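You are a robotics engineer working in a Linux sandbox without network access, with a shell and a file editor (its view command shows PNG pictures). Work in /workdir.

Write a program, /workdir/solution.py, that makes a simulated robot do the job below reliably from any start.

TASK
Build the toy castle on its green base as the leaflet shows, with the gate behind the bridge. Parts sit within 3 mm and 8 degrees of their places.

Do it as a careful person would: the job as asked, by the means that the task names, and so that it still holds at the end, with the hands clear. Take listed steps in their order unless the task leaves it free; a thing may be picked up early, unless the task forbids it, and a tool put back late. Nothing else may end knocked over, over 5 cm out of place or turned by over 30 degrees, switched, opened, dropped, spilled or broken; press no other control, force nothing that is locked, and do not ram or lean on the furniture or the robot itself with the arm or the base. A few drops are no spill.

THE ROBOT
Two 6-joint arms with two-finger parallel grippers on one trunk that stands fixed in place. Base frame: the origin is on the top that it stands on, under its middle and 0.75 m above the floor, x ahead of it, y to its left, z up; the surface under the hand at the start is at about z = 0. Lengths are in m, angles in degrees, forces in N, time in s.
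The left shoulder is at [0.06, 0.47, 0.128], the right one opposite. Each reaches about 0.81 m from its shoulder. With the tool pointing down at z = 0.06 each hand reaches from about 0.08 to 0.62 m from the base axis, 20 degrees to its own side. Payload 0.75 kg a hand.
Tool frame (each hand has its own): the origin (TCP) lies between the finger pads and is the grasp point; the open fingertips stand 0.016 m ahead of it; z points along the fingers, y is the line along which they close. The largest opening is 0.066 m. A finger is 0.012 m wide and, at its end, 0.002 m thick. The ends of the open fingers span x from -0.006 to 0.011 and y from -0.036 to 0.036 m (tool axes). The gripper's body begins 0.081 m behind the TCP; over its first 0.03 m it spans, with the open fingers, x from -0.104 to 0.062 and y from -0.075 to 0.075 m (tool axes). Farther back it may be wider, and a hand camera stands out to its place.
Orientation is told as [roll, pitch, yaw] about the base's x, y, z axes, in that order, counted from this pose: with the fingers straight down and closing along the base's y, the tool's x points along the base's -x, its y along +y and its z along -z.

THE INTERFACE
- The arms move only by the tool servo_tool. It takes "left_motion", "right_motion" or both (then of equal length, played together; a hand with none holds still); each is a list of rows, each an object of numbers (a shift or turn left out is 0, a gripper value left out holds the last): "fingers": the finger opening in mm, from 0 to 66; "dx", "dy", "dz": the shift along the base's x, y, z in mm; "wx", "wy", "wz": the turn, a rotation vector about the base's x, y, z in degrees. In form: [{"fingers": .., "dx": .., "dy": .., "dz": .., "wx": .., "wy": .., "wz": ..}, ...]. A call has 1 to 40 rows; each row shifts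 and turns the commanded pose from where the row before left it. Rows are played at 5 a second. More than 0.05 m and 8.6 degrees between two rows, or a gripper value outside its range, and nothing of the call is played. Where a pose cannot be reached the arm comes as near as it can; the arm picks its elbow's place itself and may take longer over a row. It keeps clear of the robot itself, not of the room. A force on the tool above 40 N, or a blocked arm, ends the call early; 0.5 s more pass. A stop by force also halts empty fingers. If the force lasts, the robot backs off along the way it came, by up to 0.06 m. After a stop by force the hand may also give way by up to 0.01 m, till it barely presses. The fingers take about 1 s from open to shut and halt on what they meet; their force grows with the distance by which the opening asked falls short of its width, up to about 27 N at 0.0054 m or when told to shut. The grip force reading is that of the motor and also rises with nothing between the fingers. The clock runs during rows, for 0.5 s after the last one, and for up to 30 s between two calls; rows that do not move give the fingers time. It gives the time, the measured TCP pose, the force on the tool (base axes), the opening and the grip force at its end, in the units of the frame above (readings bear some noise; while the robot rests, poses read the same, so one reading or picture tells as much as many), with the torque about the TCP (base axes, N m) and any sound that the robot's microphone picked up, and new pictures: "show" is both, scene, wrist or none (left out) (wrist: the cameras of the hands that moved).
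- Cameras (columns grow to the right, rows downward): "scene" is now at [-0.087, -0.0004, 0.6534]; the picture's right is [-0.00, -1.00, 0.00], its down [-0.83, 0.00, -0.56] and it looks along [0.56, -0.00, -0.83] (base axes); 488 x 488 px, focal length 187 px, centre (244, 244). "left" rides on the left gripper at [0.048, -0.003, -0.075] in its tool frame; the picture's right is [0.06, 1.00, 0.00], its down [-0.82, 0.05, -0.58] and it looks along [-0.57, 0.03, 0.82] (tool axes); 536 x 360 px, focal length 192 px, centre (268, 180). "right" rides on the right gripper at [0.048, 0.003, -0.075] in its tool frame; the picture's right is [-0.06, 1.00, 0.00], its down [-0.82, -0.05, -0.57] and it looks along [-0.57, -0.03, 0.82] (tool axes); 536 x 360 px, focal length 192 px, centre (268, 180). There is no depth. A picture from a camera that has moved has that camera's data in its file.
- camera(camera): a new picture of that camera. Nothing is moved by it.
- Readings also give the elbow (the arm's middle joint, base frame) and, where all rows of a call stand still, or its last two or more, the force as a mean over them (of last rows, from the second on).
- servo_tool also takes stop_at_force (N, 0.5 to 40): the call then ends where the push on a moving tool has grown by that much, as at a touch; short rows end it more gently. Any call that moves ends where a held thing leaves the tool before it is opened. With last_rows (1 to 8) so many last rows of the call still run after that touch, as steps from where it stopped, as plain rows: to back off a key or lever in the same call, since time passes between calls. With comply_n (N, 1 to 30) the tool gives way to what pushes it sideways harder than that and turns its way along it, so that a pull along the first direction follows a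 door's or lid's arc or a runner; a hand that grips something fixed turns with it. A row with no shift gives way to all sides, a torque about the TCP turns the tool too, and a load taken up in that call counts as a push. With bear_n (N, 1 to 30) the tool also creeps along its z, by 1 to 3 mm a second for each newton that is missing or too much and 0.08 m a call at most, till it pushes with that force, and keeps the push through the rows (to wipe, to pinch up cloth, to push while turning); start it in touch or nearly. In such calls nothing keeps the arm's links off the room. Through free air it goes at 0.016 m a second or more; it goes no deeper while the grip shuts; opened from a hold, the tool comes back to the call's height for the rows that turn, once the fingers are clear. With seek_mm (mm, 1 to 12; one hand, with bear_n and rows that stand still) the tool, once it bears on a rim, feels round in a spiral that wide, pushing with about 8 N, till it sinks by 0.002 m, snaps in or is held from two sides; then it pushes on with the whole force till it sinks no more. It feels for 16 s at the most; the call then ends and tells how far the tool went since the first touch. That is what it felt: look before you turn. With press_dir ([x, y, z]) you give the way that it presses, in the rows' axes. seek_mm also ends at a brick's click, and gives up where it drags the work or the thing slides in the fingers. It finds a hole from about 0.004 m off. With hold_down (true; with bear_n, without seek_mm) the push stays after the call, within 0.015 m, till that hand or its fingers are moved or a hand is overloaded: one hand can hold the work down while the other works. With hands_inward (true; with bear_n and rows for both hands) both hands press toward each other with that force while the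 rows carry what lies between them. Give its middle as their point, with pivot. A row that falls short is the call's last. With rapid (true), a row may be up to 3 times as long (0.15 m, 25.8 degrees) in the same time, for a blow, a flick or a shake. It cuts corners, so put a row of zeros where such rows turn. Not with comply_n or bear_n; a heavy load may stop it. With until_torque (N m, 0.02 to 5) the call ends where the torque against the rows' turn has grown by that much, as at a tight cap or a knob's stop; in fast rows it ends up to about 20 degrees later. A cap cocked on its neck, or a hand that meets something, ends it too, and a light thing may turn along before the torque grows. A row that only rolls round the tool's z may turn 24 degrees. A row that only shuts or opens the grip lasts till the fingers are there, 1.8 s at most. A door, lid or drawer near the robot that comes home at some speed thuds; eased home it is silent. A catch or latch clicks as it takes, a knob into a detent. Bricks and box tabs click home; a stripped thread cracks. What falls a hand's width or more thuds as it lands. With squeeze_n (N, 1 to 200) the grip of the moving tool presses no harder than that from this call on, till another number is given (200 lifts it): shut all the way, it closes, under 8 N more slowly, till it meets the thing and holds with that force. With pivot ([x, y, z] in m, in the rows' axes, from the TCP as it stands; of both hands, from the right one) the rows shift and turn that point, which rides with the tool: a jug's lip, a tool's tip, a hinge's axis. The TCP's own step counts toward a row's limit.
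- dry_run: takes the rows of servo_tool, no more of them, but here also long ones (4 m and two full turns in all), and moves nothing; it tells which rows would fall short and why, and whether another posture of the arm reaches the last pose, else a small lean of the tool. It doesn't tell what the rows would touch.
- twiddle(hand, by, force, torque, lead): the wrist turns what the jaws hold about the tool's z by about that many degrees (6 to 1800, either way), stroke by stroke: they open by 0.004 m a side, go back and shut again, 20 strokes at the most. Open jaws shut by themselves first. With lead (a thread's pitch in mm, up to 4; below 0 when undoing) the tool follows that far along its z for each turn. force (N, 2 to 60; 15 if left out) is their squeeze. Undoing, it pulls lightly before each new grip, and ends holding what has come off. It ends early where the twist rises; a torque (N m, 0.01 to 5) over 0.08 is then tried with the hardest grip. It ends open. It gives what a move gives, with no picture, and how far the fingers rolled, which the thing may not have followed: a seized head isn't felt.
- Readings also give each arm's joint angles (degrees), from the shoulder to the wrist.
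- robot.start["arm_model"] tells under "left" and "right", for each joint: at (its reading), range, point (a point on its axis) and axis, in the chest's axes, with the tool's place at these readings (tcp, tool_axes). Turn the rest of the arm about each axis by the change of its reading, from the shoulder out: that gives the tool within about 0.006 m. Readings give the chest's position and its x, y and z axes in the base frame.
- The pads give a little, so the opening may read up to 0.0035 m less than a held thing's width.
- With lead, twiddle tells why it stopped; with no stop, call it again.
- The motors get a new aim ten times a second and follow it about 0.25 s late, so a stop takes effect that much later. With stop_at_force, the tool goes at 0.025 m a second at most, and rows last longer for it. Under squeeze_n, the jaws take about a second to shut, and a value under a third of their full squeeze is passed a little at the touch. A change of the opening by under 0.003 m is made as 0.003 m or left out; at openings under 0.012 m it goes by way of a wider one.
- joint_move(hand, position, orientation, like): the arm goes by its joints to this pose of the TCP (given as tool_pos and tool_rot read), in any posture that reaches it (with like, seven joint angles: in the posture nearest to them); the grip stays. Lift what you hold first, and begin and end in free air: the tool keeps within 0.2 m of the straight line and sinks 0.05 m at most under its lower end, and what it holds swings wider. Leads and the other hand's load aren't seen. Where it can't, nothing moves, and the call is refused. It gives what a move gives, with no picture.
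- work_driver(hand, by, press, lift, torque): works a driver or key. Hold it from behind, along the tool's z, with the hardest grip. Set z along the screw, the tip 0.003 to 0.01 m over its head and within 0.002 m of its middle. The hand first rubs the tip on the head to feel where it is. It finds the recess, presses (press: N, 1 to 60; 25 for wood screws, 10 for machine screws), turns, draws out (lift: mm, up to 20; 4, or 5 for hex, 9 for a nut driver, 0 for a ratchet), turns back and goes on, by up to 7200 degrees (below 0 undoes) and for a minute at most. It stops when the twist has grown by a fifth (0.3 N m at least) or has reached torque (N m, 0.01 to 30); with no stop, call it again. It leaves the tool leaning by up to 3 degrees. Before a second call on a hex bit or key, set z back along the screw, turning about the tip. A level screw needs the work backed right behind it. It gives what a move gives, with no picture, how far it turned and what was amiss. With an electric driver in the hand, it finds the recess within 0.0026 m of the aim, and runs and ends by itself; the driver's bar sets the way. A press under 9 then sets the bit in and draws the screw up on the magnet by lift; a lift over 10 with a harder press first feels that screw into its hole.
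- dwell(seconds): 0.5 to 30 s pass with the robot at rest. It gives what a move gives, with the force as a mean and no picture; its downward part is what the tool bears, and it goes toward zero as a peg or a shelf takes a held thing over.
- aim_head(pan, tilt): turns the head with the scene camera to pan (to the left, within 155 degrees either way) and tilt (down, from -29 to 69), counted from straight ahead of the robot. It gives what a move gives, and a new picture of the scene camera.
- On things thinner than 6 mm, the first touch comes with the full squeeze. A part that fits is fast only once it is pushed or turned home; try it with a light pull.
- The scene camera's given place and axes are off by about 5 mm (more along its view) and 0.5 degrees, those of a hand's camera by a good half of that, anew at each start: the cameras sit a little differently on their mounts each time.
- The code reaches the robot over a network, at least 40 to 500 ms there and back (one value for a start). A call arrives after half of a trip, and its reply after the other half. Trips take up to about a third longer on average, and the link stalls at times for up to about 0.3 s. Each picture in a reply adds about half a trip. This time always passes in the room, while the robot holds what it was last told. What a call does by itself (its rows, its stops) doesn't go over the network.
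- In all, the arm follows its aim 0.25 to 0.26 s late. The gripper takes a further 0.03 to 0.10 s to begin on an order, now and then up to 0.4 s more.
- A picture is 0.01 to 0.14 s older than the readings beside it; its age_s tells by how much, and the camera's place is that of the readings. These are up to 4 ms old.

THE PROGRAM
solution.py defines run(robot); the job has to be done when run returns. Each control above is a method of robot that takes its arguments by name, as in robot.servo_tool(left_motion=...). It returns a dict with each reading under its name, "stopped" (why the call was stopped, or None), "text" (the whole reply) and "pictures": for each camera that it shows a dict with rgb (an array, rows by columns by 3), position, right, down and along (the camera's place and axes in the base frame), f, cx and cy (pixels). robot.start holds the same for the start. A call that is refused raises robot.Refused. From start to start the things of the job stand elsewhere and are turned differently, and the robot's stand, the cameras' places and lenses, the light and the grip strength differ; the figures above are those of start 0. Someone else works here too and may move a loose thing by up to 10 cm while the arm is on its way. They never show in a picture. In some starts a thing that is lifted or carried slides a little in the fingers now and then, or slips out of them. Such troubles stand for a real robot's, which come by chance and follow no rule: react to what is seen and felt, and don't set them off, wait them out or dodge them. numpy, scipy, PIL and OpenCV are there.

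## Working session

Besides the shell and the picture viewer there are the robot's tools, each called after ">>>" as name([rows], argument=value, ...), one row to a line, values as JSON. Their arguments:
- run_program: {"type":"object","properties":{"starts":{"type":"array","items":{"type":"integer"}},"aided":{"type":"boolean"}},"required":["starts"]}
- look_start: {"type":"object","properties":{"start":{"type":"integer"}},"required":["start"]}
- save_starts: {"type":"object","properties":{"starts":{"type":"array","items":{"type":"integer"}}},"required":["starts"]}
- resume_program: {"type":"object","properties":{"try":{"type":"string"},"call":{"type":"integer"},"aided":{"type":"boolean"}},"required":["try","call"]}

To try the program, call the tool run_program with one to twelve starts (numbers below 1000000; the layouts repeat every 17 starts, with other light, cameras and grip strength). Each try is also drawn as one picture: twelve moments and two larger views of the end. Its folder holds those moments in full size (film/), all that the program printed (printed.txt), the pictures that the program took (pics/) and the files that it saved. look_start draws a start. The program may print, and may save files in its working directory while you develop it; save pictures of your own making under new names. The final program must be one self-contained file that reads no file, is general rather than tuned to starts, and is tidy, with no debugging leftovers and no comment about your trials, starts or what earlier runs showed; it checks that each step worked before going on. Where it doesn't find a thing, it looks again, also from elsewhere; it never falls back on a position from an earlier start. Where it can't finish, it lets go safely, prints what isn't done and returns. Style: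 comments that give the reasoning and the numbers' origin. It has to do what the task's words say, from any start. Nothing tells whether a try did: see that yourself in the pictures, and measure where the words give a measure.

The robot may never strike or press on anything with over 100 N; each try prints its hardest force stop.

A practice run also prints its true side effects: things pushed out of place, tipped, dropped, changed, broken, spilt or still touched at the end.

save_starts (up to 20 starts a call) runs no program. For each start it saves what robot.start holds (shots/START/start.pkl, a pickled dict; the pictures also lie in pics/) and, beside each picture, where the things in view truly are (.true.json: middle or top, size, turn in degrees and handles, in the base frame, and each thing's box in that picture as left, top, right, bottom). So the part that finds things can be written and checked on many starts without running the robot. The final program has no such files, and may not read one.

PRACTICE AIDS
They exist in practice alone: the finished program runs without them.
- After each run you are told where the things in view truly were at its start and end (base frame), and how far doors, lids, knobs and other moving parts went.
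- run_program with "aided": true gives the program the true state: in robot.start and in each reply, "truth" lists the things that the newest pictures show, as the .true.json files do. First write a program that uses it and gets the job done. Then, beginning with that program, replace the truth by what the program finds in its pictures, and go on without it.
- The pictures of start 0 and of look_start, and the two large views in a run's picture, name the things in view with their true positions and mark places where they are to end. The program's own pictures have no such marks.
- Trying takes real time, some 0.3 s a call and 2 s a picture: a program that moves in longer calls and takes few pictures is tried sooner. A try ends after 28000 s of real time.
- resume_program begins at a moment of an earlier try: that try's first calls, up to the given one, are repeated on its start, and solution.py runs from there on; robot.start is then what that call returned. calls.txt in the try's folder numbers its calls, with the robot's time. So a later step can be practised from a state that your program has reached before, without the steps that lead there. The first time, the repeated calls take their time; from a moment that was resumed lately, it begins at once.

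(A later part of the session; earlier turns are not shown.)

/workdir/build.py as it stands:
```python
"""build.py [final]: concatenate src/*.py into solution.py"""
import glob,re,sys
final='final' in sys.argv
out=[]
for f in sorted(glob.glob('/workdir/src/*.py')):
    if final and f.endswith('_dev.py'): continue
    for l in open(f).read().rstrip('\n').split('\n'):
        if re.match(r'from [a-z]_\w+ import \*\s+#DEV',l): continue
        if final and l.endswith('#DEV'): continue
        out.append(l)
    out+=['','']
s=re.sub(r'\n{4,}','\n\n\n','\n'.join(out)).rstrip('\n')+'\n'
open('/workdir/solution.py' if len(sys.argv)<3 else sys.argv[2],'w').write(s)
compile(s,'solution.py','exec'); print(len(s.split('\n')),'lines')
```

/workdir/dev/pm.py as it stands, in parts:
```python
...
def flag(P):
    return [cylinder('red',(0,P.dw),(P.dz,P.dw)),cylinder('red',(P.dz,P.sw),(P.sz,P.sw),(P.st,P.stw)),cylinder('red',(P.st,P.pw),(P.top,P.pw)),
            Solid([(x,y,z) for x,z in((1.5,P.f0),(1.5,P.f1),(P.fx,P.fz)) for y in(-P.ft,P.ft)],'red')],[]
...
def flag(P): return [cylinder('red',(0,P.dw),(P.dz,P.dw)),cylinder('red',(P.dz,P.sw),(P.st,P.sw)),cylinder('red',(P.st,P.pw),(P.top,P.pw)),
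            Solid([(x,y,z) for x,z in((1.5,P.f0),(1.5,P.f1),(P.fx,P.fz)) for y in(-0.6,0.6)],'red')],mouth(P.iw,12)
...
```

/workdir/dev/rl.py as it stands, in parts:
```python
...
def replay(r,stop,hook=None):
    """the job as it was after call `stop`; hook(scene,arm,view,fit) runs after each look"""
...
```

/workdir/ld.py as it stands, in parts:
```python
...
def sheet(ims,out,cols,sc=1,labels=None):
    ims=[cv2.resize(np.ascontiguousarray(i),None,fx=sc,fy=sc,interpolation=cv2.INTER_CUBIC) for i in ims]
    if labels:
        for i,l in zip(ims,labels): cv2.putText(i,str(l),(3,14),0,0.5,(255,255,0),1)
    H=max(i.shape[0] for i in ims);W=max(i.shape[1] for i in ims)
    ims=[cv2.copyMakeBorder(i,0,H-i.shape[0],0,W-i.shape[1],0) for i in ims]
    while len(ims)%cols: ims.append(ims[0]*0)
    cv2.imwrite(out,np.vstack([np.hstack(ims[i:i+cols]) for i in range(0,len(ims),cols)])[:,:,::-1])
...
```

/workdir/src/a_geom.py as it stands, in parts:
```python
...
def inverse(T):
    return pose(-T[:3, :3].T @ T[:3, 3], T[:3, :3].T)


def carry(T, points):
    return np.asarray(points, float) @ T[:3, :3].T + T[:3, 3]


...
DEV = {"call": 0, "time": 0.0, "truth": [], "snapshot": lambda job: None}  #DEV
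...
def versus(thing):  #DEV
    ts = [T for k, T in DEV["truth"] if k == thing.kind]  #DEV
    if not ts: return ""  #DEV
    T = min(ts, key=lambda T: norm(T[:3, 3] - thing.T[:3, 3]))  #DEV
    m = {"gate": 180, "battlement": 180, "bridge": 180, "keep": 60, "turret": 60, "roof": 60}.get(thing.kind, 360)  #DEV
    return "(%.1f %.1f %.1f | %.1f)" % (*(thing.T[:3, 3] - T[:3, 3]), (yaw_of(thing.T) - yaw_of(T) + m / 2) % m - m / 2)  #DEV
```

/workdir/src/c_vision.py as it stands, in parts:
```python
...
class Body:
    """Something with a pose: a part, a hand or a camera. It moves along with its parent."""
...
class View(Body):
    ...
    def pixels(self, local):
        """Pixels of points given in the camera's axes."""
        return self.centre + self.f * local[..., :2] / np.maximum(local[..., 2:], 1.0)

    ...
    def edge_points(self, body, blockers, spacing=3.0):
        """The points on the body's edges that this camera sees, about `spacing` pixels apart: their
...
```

```bash
cd /workdir && cp -r src old/src_ctx12 && cat src/z_dev.py && echo 'dict(places=[11], r=(0,400), z=20, p=0.3, patience=10)' > drop.txt && python build.py && awk 'length > 120 {print FILENAME": "FNR": "length}' solution.py | head -5; python build.py final tmp/final.py; awk 'length > 120 {print FNR": "length}' tmp/final.py
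```

```text
from h_job import *  #DEV
import io, traceback

KIND = {'castle base': 'base', 'grey tower': 'tower', 'cream turret': 'turret', 'white keep': 'keep', 'red flag': 'flag', 'beige gate': 'gate', 'grey battlement': 'battlement', 'brown bridge': 'bridge', 'brown roof': 'roof'}


def truth_pose(t):
    k = KIND[t['name']]; c = np.array(t['centre']) * 1000; y = t['yaw']
    off = {'tower': (3.5, 1.5, 0), 'flag': (9.5, 0, 0)}.get(k, (0, 0, 0)); p = c - turn(0, 0, y) @ off; p[2] = t['foot_top_z'][0] * 1000
    return k, pose(p, yaw=y + {'base': 90, 'tower': 30, 'turret': 90, 'keep': 90, 'bridge': 90}.get(k, 0))


class Logged:
    def __init__(self, robot):
        self.robot, self.start, self.Refused, self.log, self.first = robot, robot.start, robot.Refused, [], 0
        self.log.append(("start", {}, robot.start))

    def __getattr__(self, name):
        def call(**kw):
            try:
                reply = getattr(self.robot, name)(**kw)
            except self.Refused as e:
                self.log.append((name, kw, str(e))); DEV["call"] += 1
                raise
            slim = dict(reply)
            slim["pictures"] = {c: {k: v for k, v in p.items() if k != "rgb"} for c, p in (reply.get("pictures") or {}).items()}
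            self.log.append((name, kw, slim)); DEV["call"] += 1
            DEV["time"] = reply.get("time_s", DEV["time"])
            if "truth" in reply and name == "camera":
                DEV["truth"] = [truth_pose(t) for t in reply["truth"] if t["name"] in KIND]
            return reply
        return call

    def save(self):
        pickle.dump(self.log, open("log.pkl", "wb"))


def shared(robot):
    table = {"robot": robot, "Refused": robot.Refused, "GRIPPER": GRIPPER, "PEDESTAL": PEDESTAL, "POST": CAMERA_POST}
    table.update(SHAPES)
    table.update({f"grip {kind} {k}": grip for kind in HOLDS for k, grip in enumerate(grips(kind))})
    table.update({"class " + k: v for k, v in globals().items() if isinstance(v, type) and v.__module__ in (Job.__module__, Arm.__module__, Scene.__module__, Planner.__module__, Body.__module__)})
    return table


def snapshot(job):
    if os.environ.get("TRACE") is not None: return
    names = {id(v): k for k, v in shared(job.scene.robot).items()}
    class P(pickle.Pickler):
        def persistent_id(self, o): return names.get(id(o))
    os.makedirs("snaps", exist_ok=True)
    P(open(f"snaps/{DEV['call']:04d}.pkl", "wb")).dump(job)
    job.scene.robot.save()


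def restore(path, robot):
    table = shared(robot)
    class U(pickle.Unpickler):
        def persistent_load(self, k): return table[k]
    DEV["call"] = int(os.path.basename(path)[:4])
    job = U(open(path, "rb")).load()
    job.__dict__.setdefault("roof_slips", 0)
    for place in job.places:
        if place.part: place.part.home = place.T[:3, 3]
    return job


DROP = eval(open("/workdir/drop.txt").read()) if os.path.exists("/workdir/drop.txt") and os.environ.get("TRACE") is None else None
if DROP:
    plain_play, drop_rng, dropped, plain_fill = Arm.play, np.random.default_rng(), collections.Counter(), Job.fill

    def fill(self, place):
        DEV["place"], DEV["job"] = self.places.index(place), self
        plain_fill(self, place)

    def play(self, rows, **options):
        if self.held and "fingers" not in rows[0] and DEV.get("place") in DROP["places"] and dropped[DEV["place"]] < 1:
            T, base = self.T, DEV["job"].scene.base
            for k, row in enumerate(rows[:-3]):
                T = nudge(np.array([row[a] for a in ("dx", "dy", "dz", "wx", "wy", "wz")]), T[:3, 3]) @ T
                r = norm(T[:2, 3] - base.T[:2, 3])
                if DROP["r"][0] < r < DROP["r"][1] and T[2, 3] - self.T[2, 3] + self.held.lowest() > DROP["z"] and drop_rng.random() < DROP["p"]:
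                    dropped[DEV["place"]] += 1
                    plain_play(self, rows[:k] + [{**rows[k], "fingers": min(66, self.opening + 20)}] + rows[k + 1:k + 3] + [{"dx": 0.0}] * 2)
                    trace("TEST DROP", self.held.kind, self.held.T[:3, 3], "r", round(r))
                    plain_play(self, [{"fingers": 0}])
                    raise Trouble("test drop")
        plain_play(self, rows, **options)

    plain_settle = Arm.settle

    def settle(self, goal, tolerance, *point):
        plain_settle(self, goal, tolerance, *point)
        if self.held and DEV.get("place") in DROP.get("hover", ()) and dropped[DEV["place"]] < 1 and self.held.lowest() > 12:
            dropped[DEV["place"]] += 1
            plain_play(self, [{"fingers": min(66, self.opening + 12)}] + [{"dx": 0.0}] * 3)
            trace("TEST DROP hover", self.held.kind, self.held.T[:3, 3])
            plain_play(self, [{"dz": 15.0}] * 4)
            self.anchor()
            raise Trouble("test drop")

    Arm.settle = settle
    Arm.play, Job.fill, PATIENCE = play, fill, DROP.get('patience', 5)

DEV["snapshot"] = snapshot
if os.path.exists("/workdir/resume.txt"): PATIENCE = 5
plain_run = run


def run(robot):
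    robot = Logged(robot)
    try:
        if robot.start.get("time_s", 0) > 1 and os.path.exists("/workdir/resume.txt"):
            words = open("/workdir/resume.txt").read().split()
            restore(words[0], robot).build(len(words) > 1)
        else:
            plain_run(robot)
    except Exception:
        traceback.print_exc(); trace(traceback.format_exc())
    finally:
        robot.save()
        trace("END cpu", time.process_time())
2430 lines
solution.py: 217: 151
solution.py: 224: 126
solution.py: 305: 121
solution.py: 845: 126
solution.py: 890: 217
2262 lines
293: 121
```

>>> run_program(starts=[126,127,128,129], aided=true)

```text
start 126: the program ran to its end; ended at 903 s after 634 calls; force stops 0; side effects: none; picture: runs/040_start126/film.png
truly, at the start (base frame, m): castle base middle [0.349, 0.008, 0.013], turned -92.0 degrees; grey tower middle [0.143, 0.118, 0.035], turned -72.0 degrees; cream turret middle [0.262, 0.219, 0.035], turned -114.0 degrees; brown roof middle [0.33, -0.218, 0.05], turned -83.0 degrees; grey tower middle [0.142, 0.229, 0.035], turned 55.0 degrees; cream turret middle [0.331, 0.319, 0.035], turned -82.0 degrees; brown roof middle [0.388, -0.331, 0.05], turned -87.0 degrees; grey tower middle [0.239, 0.312, 0.035], turned 164.0 degrees; cream turret middle [0.364, 0.399, 0.035], turned -82.0 degrees; brown roof middle [0.332, -0.447, 0.05], turned -94.0 degrees; beige gate middle [0.145, -0.131, 0.029], turned -120.0 degrees; grey battlement middle [0.256, -0.234, 0.029], turned -100.0 degrees; grey battlement middle [0.222, -0.39, 0.029], turned -121.0 degrees; white keep middle [0.431, 0.199, 0.07], turned -108.0 degrees; red flag middle [0.52, 0.2, 0.035], turned -115.0 degrees; brown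 bridge middle [0.429, -0.197, 0.009], turned -94.0 degrees
truly, at the end (base frame, m): castle base middle [0.349, 0.008, 0.013], turned -92.0 degrees; grey tower middle [0.31, 0.079, 0.047], turned -92.0 degrees; cream turret middle [0.308, 0.082, 0.109], turned -32.0 degrees; brown roof middle [0.304, -0.066, 0.169], turned -2.0 degrees; grey tower middle [0.307, -0.062, 0.047], turned 28.0 degrees; cream turret middle [0.304, -0.065, 0.109], turned 28.0 degrees; brown roof middle [0.308, 0.082, 0.169], turned 58.0 degrees; grey tower middle [0.43, 0.005, 0.047], turned 149.0 degrees; cream turret middle [0.433, 0.005, 0.109], turned -91.0 degrees; brown roof middle [0.433, 0.005, 0.169], turned 59.0 degrees; beige gate middle [0.306, 0.008, 0.041], turned -91.0 degrees; grey battlement middle [0.369, -0.03, 0.041], turned -152.0 degrees; grey battlement middle [0.37, 0.043, 0.041], turned -32.0 degrees; white keep middle [0.349, 0.007, 0.082], turned -92.0 degrees; red flag middle [0.349, -0.002, 0.175], turned -92.0 degrees; brown bridge middle [0.268, 0.009, 0.021], turned 88.0 degrees
Trouble: the tower is not where the fingers are to shut.
Trouble: test drop.
The castle is built.

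start 127: the program ran to its end; ended at 1340 s after 911 calls; force stops 0; side effects: none; picture: runs/040_start127/film.png
truly, at the start (base frame, m): castle base middle [0.311, 0.013, 0.013], turned -88.0 degrees; grey tower middle [0.22, 0.221, 0.035], turned -74.0 degrees; cream turret middle [0.319, 0.22, 0.035], turned -76.0 degrees; brown roof middle [0.344, -0.209, 0.05], turned -64.0 degrees; grey tower middle [0.203, 0.315, 0.035], turned 21.0 degrees; cream turret middle [0.324, 0.32, 0.035], turned -109.0 degrees; brown roof middle [0.334, -0.326, 0.05], turned -82.0 degrees; grey tower middle [0.216, 0.447, 0.035], turned 140.0 degrees; cream turret middle [0.437, 0.419, 0.035], turned -105.0 degrees; brown roof middle [0.359, -0.473, 0.05], turned -56.0 degrees; beige gate middle [0.145, -0.135, 0.029], turned -115.0 degrees; grey battlement middle [0.151, -0.275, 0.029], turned -90.0 degrees; grey battlement middle [0.202, -0.442, 0.029], turned -105.0 degrees; white keep middle [0.425, 0.217, 0.07], turned -81.0 degrees; red flag middle [0.43, 0.286, 0.035], turned -79.0 degrees; brown bridge middle [0.438, -0.175, 0.009], turned -90.0 degrees
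truly, at the end (base frame, m): castle base middle [0.311, 0.012, 0.013], turned -88.0 degrees; grey tower middle [0.269, 0.081, 0.047], turned -87.0 degrees; cream turret middle [0.396, 0.015, 0.109], turned 92.0 degrees; brown roof middle [0.268, 0.084, 0.169], turned -178.0 degrees; grey tower middle [0.274, -0.06, 0.047], turned 32.0 degrees; cream turret middle [0.267, 0.084, 0.109], turned -87.0 degrees; brown roof middle [0.395, 0.014, 0.169], turned -118.0 degrees; grey tower middle [0.392, 0.015, 0.047], turned 152.0 degrees; cream turret middle [0.272, -0.063, 0.109], turned 151.0 degrees; brown roof middle [0.272, -0.062, 0.169], turned -59.0 degrees; beige gate middle [0.27, 0.012, 0.041], turned -89.0 degrees; grey battlement middle [0.334, -0.024, 0.041], turned -148.0 degrees; grey battlement middle [0.332, 0.05, 0.041], turned -29.0 degrees; white keep middle [0.311, 0.013, 0.082], turned -88.0 degrees; red flag middle [0.312, 0.003, 0.175], turned -88.0 degrees; brown bridge middle [0.232, 0.01, 0.021], turned -91.0 degrees
Trouble: test drop.
Trouble: the flag is not where the fingers are to shut.
Trouble: the flag is not where the fingers are to shut.
Trouble: the flag is not where the fingers are to shut.
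Trouble: the flag is not where the fingers are to shut.
Trouble: the flag is not where the fingers are to shut.
Trouble: stopped in row 26 (right hand): the held thing left the tool; the commanded pose is now the measured one.
The castle is built.

start 128: the program ran to its end; ended at 1111 s after 697 calls; force stops 0; side effects: none; picture: runs/040_start128/film.png
truly, at the start (base frame, m): castle base middle [0.319, 0.014, 0.013], turned -92.0 degrees; grey tower middle [0.255, 0.225, 0.035], turned -98.0 degrees; cream turret middle [0.339, 0.217, 0.035], turned -91.0 degrees; brown roof middle [0.331, -0.221, 0.05], turned -72.0 degrees; grey tower middle [0.125, 0.278, 0.035], turned 3.0 degrees; cream turret middle [0.351, 0.305, 0.035], turned -77.0 degrees; brown roof middle [0.323, -0.332, 0.05], turned -60.0 degrees; grey tower middle [0.234, 0.387, 0.035], turned 151.0 degrees; brown roof middle [0.298, -0.451, 0.05], turned -66.0 degrees; beige gate middle [0.185, -0.178, 0.029], turned -93.0 degrees; grey battlement middle [0.153, -0.287, 0.029], turned -58.0 degrees; grey battlement middle [0.195, -0.433, 0.029], turned -77.0 degrees; white keep middle [0.432, 0.217, 0.07], turned -88.0 degrees; brown bridge middle [0.431, -0.184, 0.009], turned -96.0 degrees; leaflet middle [0.591, -0.085, 0.133], turned -86.0 degrees
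truly, at the end (base frame, m): castle base middle [0.32, 0.012, 0.013], turned -93.0 degrees; grey tower middle [0.282, 0.084, 0.047], turned -94.0 degrees; cream turret middle [0.272, -0.059, 0.109], turned -153.0 degrees; brown roof middle [0.404, 0.007, 0.169], turned -123.0 degrees; grey tower middle [0.4, 0.009, 0.047], turned 148.0 degrees; cream turret middle [0.404, 0.008, 0.109], turned -92.0 degrees; brown roof middle [0.28, 0.089, 0.169], turned -123.0 degrees; grey tower middle [0.275, -0.056, 0.047], turned 27.0 degrees; cream turret middle [0.281, 0.088, 0.109], turned -154.0 degrees; brown roof middle [0.273, -0.059, 0.169], turned -123.0 degrees; beige gate middle [0.276, 0.014, 0.041], turned -93.0 degrees; grey battlement middle [0.339, -0.025, 0.041], turned 27.0 degrees; grey battlement middle [0.342, 0.047, 0.041], turned -33.0 degrees; white keep middle [0.319, 0.012, 0.082], turned -153.0 degrees; red flag middle [0.319, 0.003, 0.175], turned -92.0 degrees; brown bridge middle [0.239, 0.016, 0.021], turned -93.0 degrees
Trouble: the turret is not where the fingers are to shut.
Trouble: test drop.
The castle is built.

start 129: the program ran to its end; ended at 1172 s after 678 calls; force stops 0; side effects: none; picture: runs/040_start129/film.png
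truly, at the start (base frame, m): castle base middle [0.301, 0.015, 0.013], turned -93.0 degrees; grey tower middle [0.225, 0.213, 0.035], turned -82.0 degrees; cream turret middle [0.314, 0.215, 0.035], turned -96.0 degrees; brown roof middle [0.317, -0.212, 0.05], turned -76.0 degrees; grey tower middle [0.226, 0.301, 0.035], turned -4.0 degrees; cream turret middle [0.347, 0.3, 0.035], turned -72.0 degrees; brown roof middle [0.319, -0.332, 0.05], turned -60.0 degrees; grey tower middle [0.21, 0.416, 0.035], turned 117.0 degrees; cream turret middle [0.343, 0.417, 0.035], turned -77.0 degrees; brown roof middle [0.451, -0.46, 0.05], turned -94.0 degrees; beige gate middle [0.104, -0.096, 0.029], turned -112.0 degrees; grey battlement middle [0.224, -0.207, 0.029], turned -69.0 degrees; grey battlement middle [0.199, -0.34, 0.029], turned -84.0 degrees; white keep middle [0.437, 0.217, 0.07], turned -98.0 degrees; red flag middle [0.419, 0.293, 0.035], turned -86.0 degrees; brown bridge middle [0.421, -0.227, 0.009], turned -84.0 degrees
truly, at the end (base frame, m): castle base middle [0.301, 0.015, 0.013], turned -93.0 degrees; grey tower middle [0.264, 0.088, 0.047], turned -93.0 degrees; cream turret middle [0.386, 0.011, 0.109], turned 87.0 degrees; brown roof middle [0.256, -0.057, 0.169], turned -123.0 degrees; grey tower middle [0.382, 0.011, 0.047], turned 148.0 degrees; cream turret middle [0.255, -0.056, 0.109], turned -154.0 degrees; brown roof middle [0.262, 0.092, 0.169], turned -123.0 degrees; grey tower middle [0.257, -0.053, 0.047], turned 26.0 degrees; cream turret middle [0.262, 0.091, 0.109], turned -33.0 degrees; brown roof middle [0.386, 0.01, 0.169], turned -123.0 degrees; beige gate middle [0.259, 0.018, 0.041], turned -92.0 degrees; grey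 battlement middle [0.321, -0.023, 0.041], turned -153.0 degrees; grey battlement middle [0.323, 0.051, 0.041], turned -34.0 degrees; white keep middle [0.3, 0.016, 0.082], turned -153.0 degrees; red flag middle [0.3, 0.007, 0.175], turned -93.0 degrees; brown bridge middle [0.22, 0.019, 0.021], turned 87.0 degrees
Trouble: the tower is not where the fingers are to shut.
Trouble: the flag is not where the fingers are to shut.
Trouble: the flag is not where the fingers are to shut.
Trouble: test drop.
The castle is built.
```

```bash
cd /workdir && cat dev/tr.sh; grep -n -E "MOVE flag|TROUBLE|TEST DROP|FORGET|STUDY|found flag|pennant|tint |recheck flag" runs/040_start127/trace.txt | awk -F: '$1>0' | sed -n '1,200p' | grep -v -E "tint (0\.[6-9]|1)" | cut -c1-260 | tail -70
```

```text
#!/bin/bash
# short trace: tr.sh RUN
grep -E "MOVE|SLID|TROUBLE|DROP|FORGET|STUDY|ADOPT|recheck|closed|sits|barred|END|Error|found.*lean [1-9]" /workdir/runs/$1*/trace.txt | cut -c1-${2:-190}
8:  15   20.1   pennant 123 7 0 (-11.1 -4.6 -0.0 | -121.8)
13:  15   20.1   found flag [417.29 291.31  -0.  ] -78 lean 0 16 (-10.9 -4.0 -0.0 | 1.3)
370: 439  642.3   pennant 15 105 -325 (-9.2 -3.8 -0.0 | -13.3)
406: 472  682.1 MOVE flag lean 0>0 start pitch [14.99  0.  ] w 14.5 left direct cost 1.9 from [418.54 291.85  -0.  ] to [304.02   7.   139.93] pitch [15.07  0.  ] grip cost 0
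416: 485  699.7 TEST DROP flag [418.36 292.95  30.56] r 309
417: 486  702.2 TROUBLE test drop 
435: 510  734.1 MOVE flag lean 0>0 start pitch [15.  0.] w 14.5 left direct cost 2.0 from [419.16 288.81   0.  ] to [302.81   8.41 139.93] pitch [15.05 -0.04] grip cost 0
437: 515  741.0   pennant 156 0 -43 (-9.0 -9.0 0.0 | -5.5)
439: 515  741.0 TROUBLE the flag is not where the fingers are to shut 
455: 534  766.2 MOVE flag lean 0>0 start pitch [22.5 -0. ] w 14.5 left direct cost 2.1 from [418.88 287.99   0.  ] to [302.66   8.73 139.93] pitch [22.57  0.  ] grip cost 0
457: 540  779.1   pennant -159 0 -76 (-9.2 -8.8 -0.0 | 148.3)
459: 540  779.1 TROUBLE the flag is not where the fingers are to shut 
475: 560  806.8 MOVE flag lean 0>0 start pitch [22.5  0. ] w 14.5 left direct cost 2.2 from [418.73 288.18  -0.  ] to [302.72   8.88 139.93] pitch [22.55 -0.04] grip cost 0
477: 565  814.1   pennant 159 0 -30 (-9.0 -8.7 -0.0 | -10.8)
479: 565  814.1 TROUBLE the flag is not where the fingers are to shut 
496: 585  841.5 MOVE flag lean 0>0 start pitch [ 7.5 -0. ] w 14.5 left direct cost 2.2 from [418.94 288.27  -0.  ] to [302.83   9.02 139.93] pitch [7.57 0.  ] grip cost 0
498: 590  853.4   pennant -159 0 -109 (-9.2 -8.6 -0.0 | 145.8)
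500: 590  853.4 TROUBLE the flag is not where the fingers are to shut 
517: 609  878.9 MOVE flag lean 0>0 start pitch [7.5 0. ] w 14.5 left direct cost 2.7 from [418.74 288.34  -0.  ] to [302.75   9.19 139.93] pitch [ 7.55 -0.04] grip cost 0
519: 614  885.6   pennant 156 0 -69 (-9.0 -8.0 -0.0 | -13.2)
522: 614  885.6   FORGET flag [418.96 288.95  -0.  ]
523: 614  885.6 TROUBLE the flag is not where the fingers are to shut 
526: 624  896.9   pennant 132 11 0 (-8.0 -1.4 0.0 | -129.4)
527: 624  896.9   pennant -90 11 -61 (-7.7 -1.7 -0.0 | 90.3)
528: 624  896.9   pennant -150 11 -95 (-7.7 -1.5 0.0 | 151.8)
529: 624  896.9   pennant 57 17 -10 (-15.4 2.2 9.3 | 114.6)
530: 624  896.9   found flag [413.98 299.49   7.17] -118 lean 91 23 (-13.9 2.5 7.2 | -47.4)
536: 629  904.3   FORGET flag [412.35 299.96   9.76]
539: 632  910.6   pennant 147 35 -197 (-6.6 -2.4 -1.5 | -142.9)
541: 632  910.6   pennant -156 46 -241 (-6.5 -2.4 -1.9 | 156.3)
543: 632  910.6   pennant -54 43 -170 (-6.6 -2.5 -1.8 | 56.8)
545: 632  910.6   pennant 33 45 -148 (-6.4 -2.0 -1.8 | -29.3)
547: 632  910.6   pennant 90 45 -266 (-6.6 -2.2 -1.3 | -92.1)
549: 632  910.6   STUDY flag 35 [66, 65, 66, 65, 65, 65] at [423.83 285.83  35.  ] up [-0.  0.  1.] low -0.0
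564: 647  940.8 MOVE flag lean 0>0 start pitch [15. -0.] w 14.5 left direct cost 2.0 from [421.12 294.63  -0.  ] to [303.22   8.77 139.93] pitch [15.07  0.  ] grip cost 0
605: 697 1016.0 TROUBLE stopped in row 26 (right hand): the held thing left the tool; the commanded pose is now the measured one 
606: 700 1018.7   FORGET roof [233.28  33.43 170.75]
613: 724 1064.1    study roof q 0.08 ev -60 tint 0.01 at [256.39  81.68  49.5 ] up [ 0. -0.  1.] low -0.0 True True
614: 724 1064.1    study roof q 0.12 ev -52 tint 0.01 at [256.11  81.93  49.5 ] up [-0. -0.  1.] low 0.0 True True
615: 724 1064.1    study roof q 0.21 ev -42 tint 0.01 at [255.59  82.96  49.5 ] up [-0.  0.  1.] low -0.0 True True
616: 724 1064.1    study roof q 0.16 ev -24 tint 0.01 at [258.84  78.5   49.5 ] up [-0. -0.  1.] low -0.0 True True
617: 724 1064.1    study roof q 0.19 ev -23 tint 0.01 at [393.84  11.23  49.5 ] up [-0.  0.  1.] low -0.0 True True
618: 724 1064.1    study roof q 0.17 ev -29 tint 0.02 at [390.93  18.96  49.5 ] up [ 0. -0.  1.] low -0.0 True True
619: 724 1064.1    study roof q 0.38 ev -4 tint 0.04 at [390.58  11.96  49.5 ] up [-0. -0.  1.] low -0.0 True True
620: 724 1064.1    study roof q 0.32 ev -11 tint 0.01 at [393.95  14.32  49.5 ] up [-0.  0.  1.] low -0.0 True True
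621: 724 1064.1    study roof q 0.19 ev -10 tint 0.01 at [265.34 -67.66  49.5 ] up [-0. -0.  1.] low 0.0 True True
622: 724 1064.1    study roof q 0.20 ev -11 tint 0.02 at [265.56 -60.54  49.5 ] up [ 0. -0.  1.] low -0.0 True True
623: 724 1064.1    study roof q 0.17 ev -22 tint 0.01 at [265.03 -69.45  49.5 ] up [-0.  0.  1.] low -0.0 True True
624: 724 1064.1    study roof q 0.27 ev -19 tint 0.01 at [260.67 -68.12  49.5 ] up [-0.  0.  1.] low 0.0 True True
631: 724 1064.1   STUDY roof 150 [114, 114, 118, 119, 118, 119] at [147.58   7.66  28.34] up [ 0.44 -0.7  -0.56] low -1.3
672: 779 1150.9   recheck base [303.81   9.76   0.03] 0.49 -> 0.00 tint 0.54 [0. 0. 0. 0. 0. 0.]
```

```bash
cd /workdir && grep -E "MOVE flag|TROUBLE|TEST DROP|FORGET|STUDY|found flag|pennant|recheck flag" runs/040_start129/trace.txt | cut -c1-260 | tail -40
```

```text
  15   24.4   pennant 72 22 -8 (1.0 1.8 0.0 | -73.5)
  15   24.4   pennant -144 21 -34 (0.9 1.6 -0.0 | 145.8)
  15   24.4   found flag [419.63 304.24   0.  ] -86 lean 0 18 (1.3 1.8 0.0 | -0.0)
  62  114.5   FORGET tower [223.72 302.86  -0.01]
  62  114.5 TROUBLE the tower is not where the fingers are to shut 
  81  152.9   STUDY tower 35 [330, 330, 330, 330, 200, 330, 200] at [156.28 274.51  35.01] up [-0. -0.  1.] low 0.0
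 234  412.8   FORGET turret [314.34 218.54   0.  ]
 248  439.9   STUDY turret 35 [213, 220, 217, 226, 226, 217, 219] at [314.56 218.34  34.49] up [-0.  0.  1.] low -0.0
 422  751.0   pennant -18 17 -21 (1.9 1.5 0.0 | -4.0)
 460  812.4 MOVE flag lean 0>0 start pitch [15.  0.] w 14.5 left direct cost 1.8 from [420.54 304.19   0.  ] to [300.38  17.21 139.92] pitch [15.06  0.01] grip cost 0
 465  821.2   pennant -162 0 -71 (2.0 1.1 0.0 | -23.2)
 465  821.2 TROUBLE the flag is not where the fingers are to shut 
 485  851.9 MOVE flag lean 0>0 start pitch [15.   -0.01] w 14.5 left direct cost 1.9 from [420.29 303.54   0.  ] to [300.2   17.82 139.92] pitch [15.05 -0.03] grip cost 0
 490  863.5   pennant -174 86 -62 (1.9 1.1 0.0 | 173.7)
 490  863.5 TROUBLE the flag is not where the fingers are to shut 
 509  893.2 MOVE flag lean 0>0 start pitch [7.49 0.  ] w 14.5 left direct cost 2.1 from [420.2  303.57   0.  ] to [300.18  17.69 139.92] pitch [7.56 0.01] grip cost 0
 521  913.1 TEST DROP flag [419.87 304.12  30.5 ] r 310
 522  915.3 TROUBLE test drop 
 545  950.5 MOVE flag lean 0>0 start pitch [22.5  0. ] w 14.5 left direct cost 2.1 from [420.43 302.49   0.  ] to [300.05  18.06 139.92] pitch [22.55 -0.03] grip cost 0
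 550  960.0   pennant 15 17 -13 (1.3 1.2 -0.0 | -16.6)
```

```bash
cd /workdir && cat dev/v3.py dev/rl.py; sed -n '430,460p' runs/040_start127/trace.txt | cut -c1-250; echo; grep -A3 -B3 -E "^ 465|^ 490" runs/040_start129/trace.txt | cut -c1-250
```

```text
"""zoomed overlays of a kind at some calls: v3.py RUN kind half call call ..."""
from off import *
from rl import *
r=sys.argv[1]; kind=sys.argv[2]; h=int(sys.argv[3]); calls=list(map(int,sys.argv[4:])); ims=[]
os.environ['TRACE']='0'
def hook(S,arm,view,q):
    if DEV['call'] in calls and DEV['call'] not in seen:
        seen.add(DEV['call'])
        part=min((p for p in S.parts if p.kind==kind),key=lambda p:norm(p.middle()-view.T[:3,3]))
        l=carry(inverse(view.T),part.middle()); u,v=view.pixels(l); hh=int(h*view.f/l[2]); u,v=int(u),int(v)
        raw=np.pad(view.rgb,((300,300),(300,300),(0,0)))[v+300-hh:v+300+hh,u+300-hh:u+300+hh]
        im=cv2.resize((255*(raw/255)**0.7).astype('u1'),(450,450),interpolation=cv2.INTER_CUBIC); sc=450/(2*hh)
        ids,px,nn,ln=view.edge_points(part,[part,*S.obstacles(arm)],1.0)
        for p in px: cv2.circle(im,(int((p[0]-u+hh+0.5)*sc),int((p[1]-v+hh+0.5)*sc)),1,(0,255,0),-1)
        im=im[::-1,::-1].copy(); cv2.putText(im,f"{DEV['call']} {q.get(part,0):.2f} {versus(part)}",(5,20),0,0.55,(0,0,255),2); ims.append(im)
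seen=set()
for c in calls:
    if c not in seen: replay(r,c,hook)
ld.sheet(ims,'/workdir/tmp/a.png',3)
"""run logs and offline replay"""
import sys; sys.path.insert(0,'/workdir/dev')
import pickle,cv2,glob,os,numpy as np,functools
def rundir(r): return glob.glob(f'/workdir/runs/{r}*' if isinstance(r,str) else f'/workdir/runs/{int(r):03d}_*')[0]
@functools.cache
def rlog(r): return pickle.load(open(rundir(r)+'/log.pkl','rb'))
@functools.cache
def picmap(r):
    fs=[f for f in sorted(glob.glob(rundir(r)+'/pics/*.png'),key=lambda f:int(os.path.basename(f).split('_')[0]))]
    ns=[n for n,(name,kw,rep) in enumerate(rlog(r)) if n and isinstance(rep,dict) and rep['pictures']]
    return dict(zip(ns[::-1],fs[::-1]))
@functools.cache
def first(r):
    if rlog(r)[0][2]['time_s']<=1: return 0
    return int(open(rundir(r)+'/calls.txt').read().strip().split('\n')[-1].split()[0])-len(rlog(r))+1
def rgb(r,n): return cv2.imread(picmap(r)[n-first(r)])[:,:,::-1].copy()
class Done(BaseException): pass
class Replay:
    """returns the logged replies from call n on"""
    class Refused(Exception): pass
    def __init__(s,r,n=None,stop=10**9):
        s.r,s.L,s.k0=r,rlog(r),first(r); s.n=s.k0 if n is None else n; s.start=s.L[0][2]; s.stop=stop
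    def __getattr__(s,name):
        def call(**kw):
            import off
            if s.n>=s.stop or s.n+1-s.k0>=len(s.L): raise Done('end')
            nm,k,rep=s.L[s.n+1-s.k0]
            if nm!=name: raise Done(f'diverged at {s.n+1}: {name} vs {nm}')
            s.n+=1; off.DEV['call']=s.n
            if isinstance(rep,str): raise s.Refused(rep)
            rep=dict(rep); rep['pictures']={c:{**p,'rgb':rgb(s.r,s.n)} for c,p in rep['pictures'].items()}
            if 'truth' in rep and name=='camera': off.DEV['truth']=[off.truth_pose(t) for t in rep['truth'] if t['name'] in off.KIND]
            return rep
        return call
def replay(r,stop,hook=None):
    """the job as it was after call `stop`; hook(scene,arm,view,fit) runs after each look"""
    import off
    snaps=[f for f in sorted(glob.glob(rundir(r)+'/snaps/*.pkl')) if int(f[-8:-4])<stop]
    old=off.Scene.look
    def look(self,arm,*a,**k):
        out=old(self,arm,*a,**k)
        if hook: hook(self,arm,*out)
        return out
    off.Scene.look=look
    drops={int(l.split()[0]) for l in open(rundir(r)+'/trace.txt') if 'TEST DROP' in l}; plain=off.Arm.play
    def play(self,rows,**k):
        if off.DEV['call']+1 in drops:
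            plain(self,rows[:1]); plain(self,rows[:1]); raise off.Trouble('test drop')
        plain(self,rows,**k)
    off.Arm.play=play
    try:
        if snaps:
            R=Replay(r,int(snaps[-1][-8:-4]),stop); job=off.restore(snaps[-1],R); job.build(False)
        else:
            R=Replay(r,None,stop); job=off.Job(R); job.build()
    except Done as e: print(e)
    except off.Trouble as e: print('Trouble',e)
    finally: off.Scene.look=old; off.Arm.play=plain
    return job
 507  730.8   sits turret [ 0.07  0.28  0.02 -0.09 -0.48 -0.05] (-8.1 -3.4 -0.1 | -0.0) (-8.1 -3.8 0.0 | 0.0)
 507  730.8   refit bridge 2 0.7436622173325442
 507  730.8   sits bridge [ 0.48  0.95 -0.15  0.31  0.06 -0.28] (-8.6 -4.6 -0.1 | -0.2) (-8.1 -3.8 0.0 | 0.0)
 507  730.8   refit keep 2 0.6858803970024663
 507  730.8   sits keep [ 0.32  0.58  0.05  0.01 -0.16  0.47] (-7.8 -4.2 0.1 | 0.5) (-8.1 -3.8 0.0 | 0.0)
 510  734.1 MOVE flag lean 0>0 start pitch [15.  0.] w 14.5 left direct cost 2.0 from [419.16 288.81   0.  ] to [302.81   8.41 139.93] pitch [15.05 -0.04] grip cost 0
 515  741.0  look left moved [-0.33  0.49  0.32 -0.02 -0.02 -0.03] base:0.79/101(-8.0 -3.6 0.0 | -0.3) keep:0.48/155 towe:0.73/131 turr:0.76/260 flag:0.57/160
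 515  741.0   pennant 156 0 -43 (-9.0 -9.0 0.0 | -5.5)
 515  741.0   tint 0.87523193359375 miss 118.40900905069773 opening 45.900000000000006
 515  741.0 TROUBLE the flag is not where the fingers are to shut 
 521  747.9 base [302.84   8.56   0.03] 1.886571904775062 (-8.2 -3.4 0.0 | -0.1)
 524  752.2  look right moved [-0.12  1.11  0.33 -0.12  0.08 -0.08] base:0.86/309(-8.1 -3.5 0.0 | -0.1) keep:0.78/279 towe:0.58/100 towe:0.72/140 towe:0.48/77 turr:0.76/262 turr:0.82/317 turr:0.81/245 brid:0.77/122 roof:0.78/189
 531  763.0  look left moved [-0.29  1.48 -0.32  0.08  0.03 -0.04] base:0.76/304(-8.4 -3.4 0.0 | -0.1) keep:0.65/277 towe:0.57/115 towe:0.65/100 towe:0.76/179 turr:0.79/269 turr:0.76/202 turr:0.77/318 brid:0.74/110 roof:0.34/74
 531  763.0  look left moved [-0.19  1.41 -0.35  0.08  0.03 -0.  ] base:0.75/301(-8.3 -3.4 0.0 | -0.1) keep:0.65/288 towe:0.56/112 towe:0.65/100 towe:0.76/180 turr:0.79/269 turr:0.76/208 turr:0.75/305 brid:0.74/110
 531  763.0   recheck roof [ 336.46 -214.36   -0.03] 0.34 -> 0.00 tint 0.67 [0. 0. 0. 0. 0. 0.]
 531  763.0   refit turret 2 0.7885723775248912
 531  763.0   sits turret [ 0.79 -0.91  0.1  -0.17 -0.23 -0.32] (-8.5 -4.1 -0.2 | -0.4) (-8.3 -3.4 0.0 | -0.1)
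 531  763.0   refit turret 2 0.823400679458464
 531  763.0   sits turret [ 0.79 -1.32  0.47 -0.36 -0.21 -0.36] (-8.5 -3.7 0.4 | 0.6) (-8.3 -3.4 0.0 | -0.1)
 531  763.0   refit turret 2 0.7397937835832327
 531  763.0   sits turret [-0.    0.19  0.07 -0.06 -0.57 -0.16] (-8.4 -3.3 -0.1 | -0.2) (-8.3 -3.4 0.0 | -0.1)
 531  763.0   refit bridge 2 0.726075078882159
 531  763.0   sits bridge [ 0.44  0.9  -0.21  0.2   0.12  0.07] (-8.8 -4.2 -0.2 | 0.0) (-8.3 -3.4 0.0 | -0.1)
 531  763.0   refit keep 2 0.6865275551045151
 531  763.0   sits keep [ 0.13  0.11  0.07 -0.14 -0.09  0.22] (-8.2 -4.3 0.1 | 0.2) (-8.3 -3.4 0.0 | -0.1)
 534  766.2 MOVE flag lean 0>0 start pitch [22.5 -0. ] w 14.5 left direct cost 2.1 from [418.88 287.99   0.  ] to [302.66   8.73 139.93] pitch [22.57  0.  ] grip cost 0
 540  779.1  look left moved [-0.36 -3.4   0.02 -0.2   0.01  0.02] flag:0.60/197
 540  779.1   pennant -159 0 -76 (-9.2 -8.8 -0.0 | 148.3)
 540  779.1   tint 0.8885693359375 miss 128.82656679884292 opening 47.1
 540  779.1 TROUBLE the flag is not where the fingers are to shut 
 547  788.2 base [302.81   8.59   0.03] 1.840945391890538 (-8.2 -3.4 0.0 | -0.2)

 457  809.0   refit turret 1 0.8766433381848974
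 457  809.0   sits turret [ 0.36  1.6   1.19 -0.09 -0.01  0.56] (0.2 2.5 0.9 | 0.5) (-0.6 2.1 0.0 | -0.0)
 460  812.4 MOVE flag lean 0>0 start pitch [15.  0.] w 14.5 left direct cost 1.8 from [420.54 304.19   0.  ] to [300.38  17.21 139.92] pitch [15.06  0.01] grip cost 0
 465  821.2  look left moved [ 1.07 -1.2  -0.01  0.04  0.07 -0.21] base:0.90/109(-0.4 2.9 0.0 | -0.2) flag:0.59/168 towe:0.78/132 turr:0.72/266
 465  821.2   pennant -162 0 -71 (2.0 1.1 0.0 | -23.2)
 465  821.2   tint 0.877744140625 miss 119.23236998933145 opening 47.0
 465  821.2 TROUBLE the flag is not where the fingers are to shut 
 471  829.4 base [299.72  17.77   0.02] -3.362857851043148 (-1.3 2.8 0.0 | -0.4)
 475  835.8  look right moved [-0.59  0.72 -0.37 -0.02 -0.07  0.09] base:0.88/302(-1.0 2.8 0.0 | -0.2) keep:0.82/364 towe:0.79/125 towe:0.68/112 turr:0.84/262 turr:0.89/357 brid:0.80/106 towe:0.81/101 turr:0.83/244
 482  848.3  look left moved [-0.57  0.83  0.02 -0.01  0.09  0.05] base:0.82/353(-0.8 2.7 0.0 | -0.1) keep:0.77/285 towe:0.60/114 towe:0.87/148 turr:0.84/297 turr:0.79/161 roof:0.77/80 brid:0.79/155 towe:0.72/120 turr:0.76/237
--
 482  848.3   refit keep 2 0.8184361546938629
 482  848.3   sits keep [-0.21 -0.2   0.04 -0.3   0.1  -0.24] (0.0 1.5 0.1 | -0.3) (-0.8 2.7 0.0 | -0.1)
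 485  851.9 MOVE flag lean 0>0 start pitch [15.   -0.01] w 14.5 left direct cost 1.9 from [420.29 303.54   0.  ] to [300.2   17.82 139.92] pitch [15.05 -0.03] grip cost 0
 490  863.5  look left moved [ 0.5  -0.1   0.26 -0.01  0.   -0.02] flag:0.59/139
 490  863.5   pennant -174 86 -62 (1.9 1.1 0.0 | 173.7)
 490  863.5   tint 0.9605192057291667 miss 129.0076954807756 opening 47.0
 490  863.5 TROUBLE the flag is not where the fingers are to shut 
 496  872.0 base [299.85  17.83   0.02] -3.3491492092363377 (-1.1 2.8 0.0 | -0.3)
 499  877.1  look right moved [-0.82 -0.27 -0.13  0.02 -0.07 -0.08] base:0.90/296(-0.9 2.6 0.0 | -0.3) keep:0.79/365 towe:0.83/137 towe:0.71/114 turr:0.84/247 turr:0.88/370 brid:0.81/99 towe:0.70/120 turr:0.81/248
 506  889.8  look left moved [-0.23  0.5  -0.18 -0.   -0.02 -0.1 ] base:0.86/358(-0.8 2.6 0.0 | -0.2) keep:0.78/273 towe:0.58/83 towe:0.89/151 turr:0.87/330 turr:0.79/134 brid:0.80/151 towe:0.74/120 turr:0.78/233
```

```bash
cd /workdir/dev && cat > p1.py <<'EOF'
"""flag crops with pennant overlay: p1.py RUN:call ..."""
from off import *
from rl import *
import off, d_search, f_scene
os.environ['TRACE']='0'
ims=[]
cases=[]
old=f_scene.find_pennant
def fp(flag,views,others,favour=15):
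    if DEV['call']==want:
        view=views[0]
        cases.append((copy.copy(flag),view.T.copy(),view,[Body(b.T,b.shape) for b in others if b is not flag]))
        l=carry(inverse(view.T),carry(flag.T,[0,0,40])); u,v=view.pixels(l); hh=int(55*view.f/l[2]); u,v=int(u),int(v)
        for over in (0,1):
            raw=np.pad(view.rgb,((300,300),(300,300),(0,0)))[v+300-hh:v+300+hh,u+300-hh:u+300+hh]
            im=cv2.resize((255*(raw/255)**0.7).astype('u1'),(400,400),interpolation=cv2.INTER_CUBIC); sc=400/(2*hh)
            if over:
                ids,px,nn,ln=view.edge_points(flag,[flag],1.0)
                for p in px: cv2.circle(im,(int((p[0]-u+hh+0.5)*sc),int((p[1]-v+hh+0.5)*sc)),1,(0,255,0),-1)
            im=im[::-1,::-1].copy(); cv2.putText(im,f"{DEV['call']} {versus(flag)}",(5,20),0,0.55,(0,0,255),2); ims.append(im)
    old(flag,views,others,favour)
f_scene.find_pennant=fp
for a in sys.argv[1:]:
    r,want=a.split(':'); want=int(want)
    replay(r,want)
ld.sheet(ims,'/workdir/tmp/a.png',4)
EOF
cat off.py; python p1.py 040_start127:515 040_start127:540 040_start127:565 040_start129:422 040_start129:465 040_start129:490 2>&1 | tail
```

```text
"""offline helpers"""
import sys,os,glob,json,pickle,time
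sys.path[:0]=['/workdir/src','/workdir']
os.environ.setdefault('TRACE','1')
import importlib
for m in sorted(glob.glob('/workdir/src/*.py')): last=importlib.import_module(os.path.basename(m)[:-3])
globals().update({k:v for k,v in vars(last).items() if not k.startswith('__')})
import ld

def truth_pose(t):
    k=KIND[t['name']]; c=np.array(t['centre'])*1000; y=t['yaw']
    off={'tower':(3.5,1.5,0),'flag':(9.5,0,0)}.get(k,(0,0,0)); p=c-turn(0,0,y)@off; p[2]=t['foot_top_z'][0]*1000
    return k,pose(p,yaw=y+{'base':90,'tower':30,'turret':90,'keep':90,'bridge':90}.get(k,0))
def start_truth(s):
    tr={}
    for f in glob.glob(f'/workdir/shots/{s%17}/pics/*.true.json'):
        t=json.load(open(f)); t=t if isinstance(t,list) else t['things']
        for x in t: tr[(x['name'],tuple(x['centre'][:2]))]=x
    return list(tr.values())
def truth_things(tr): return [Thing(*truth_pose(t)) for t in tr if t['name'] in KIND]
def start_of(s): return pickle.load(open(f'/workdir/shots/{s}/start.pkl','rb'))
def overlay(view,bodies,sc=2,flip=True,blockers=None):
    im=view.rgb.copy(); im[view.hidden]=im[view.hidden]*0.7+[0,0,50]
    im=cv2.resize((255*(im.clip(0,255)/255)**0.7).astype('u1'),None,fx=sc,fy=sc,interpolation=cv2.INTER_CUBIC)
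    for b in bodies:
        for p in view.edge_points(b,blockers or bodies,3.0)[1]:
            x,y=((p+0.5)*sc-0.5).round().astype(int); im[y:y+1+(sc>2),x:x+1+(sc>2)]=(0,255,255) if b.parent is None or not isinstance(b.parent,Arm) else (255,255,0)
    return im[::-1,::-1] if flip else im
def wrapd(a,m): return (a+m/2)%m-m/2
end
Trouble: the flag is not where the fingers are to shut.
end
Trouble: the flag is not where the fingers are to shut.
end
end
Trouble: the flag is not where the fingers are to shut.
end
Trouble: the flag is not where the fingers are to shut.
end
```

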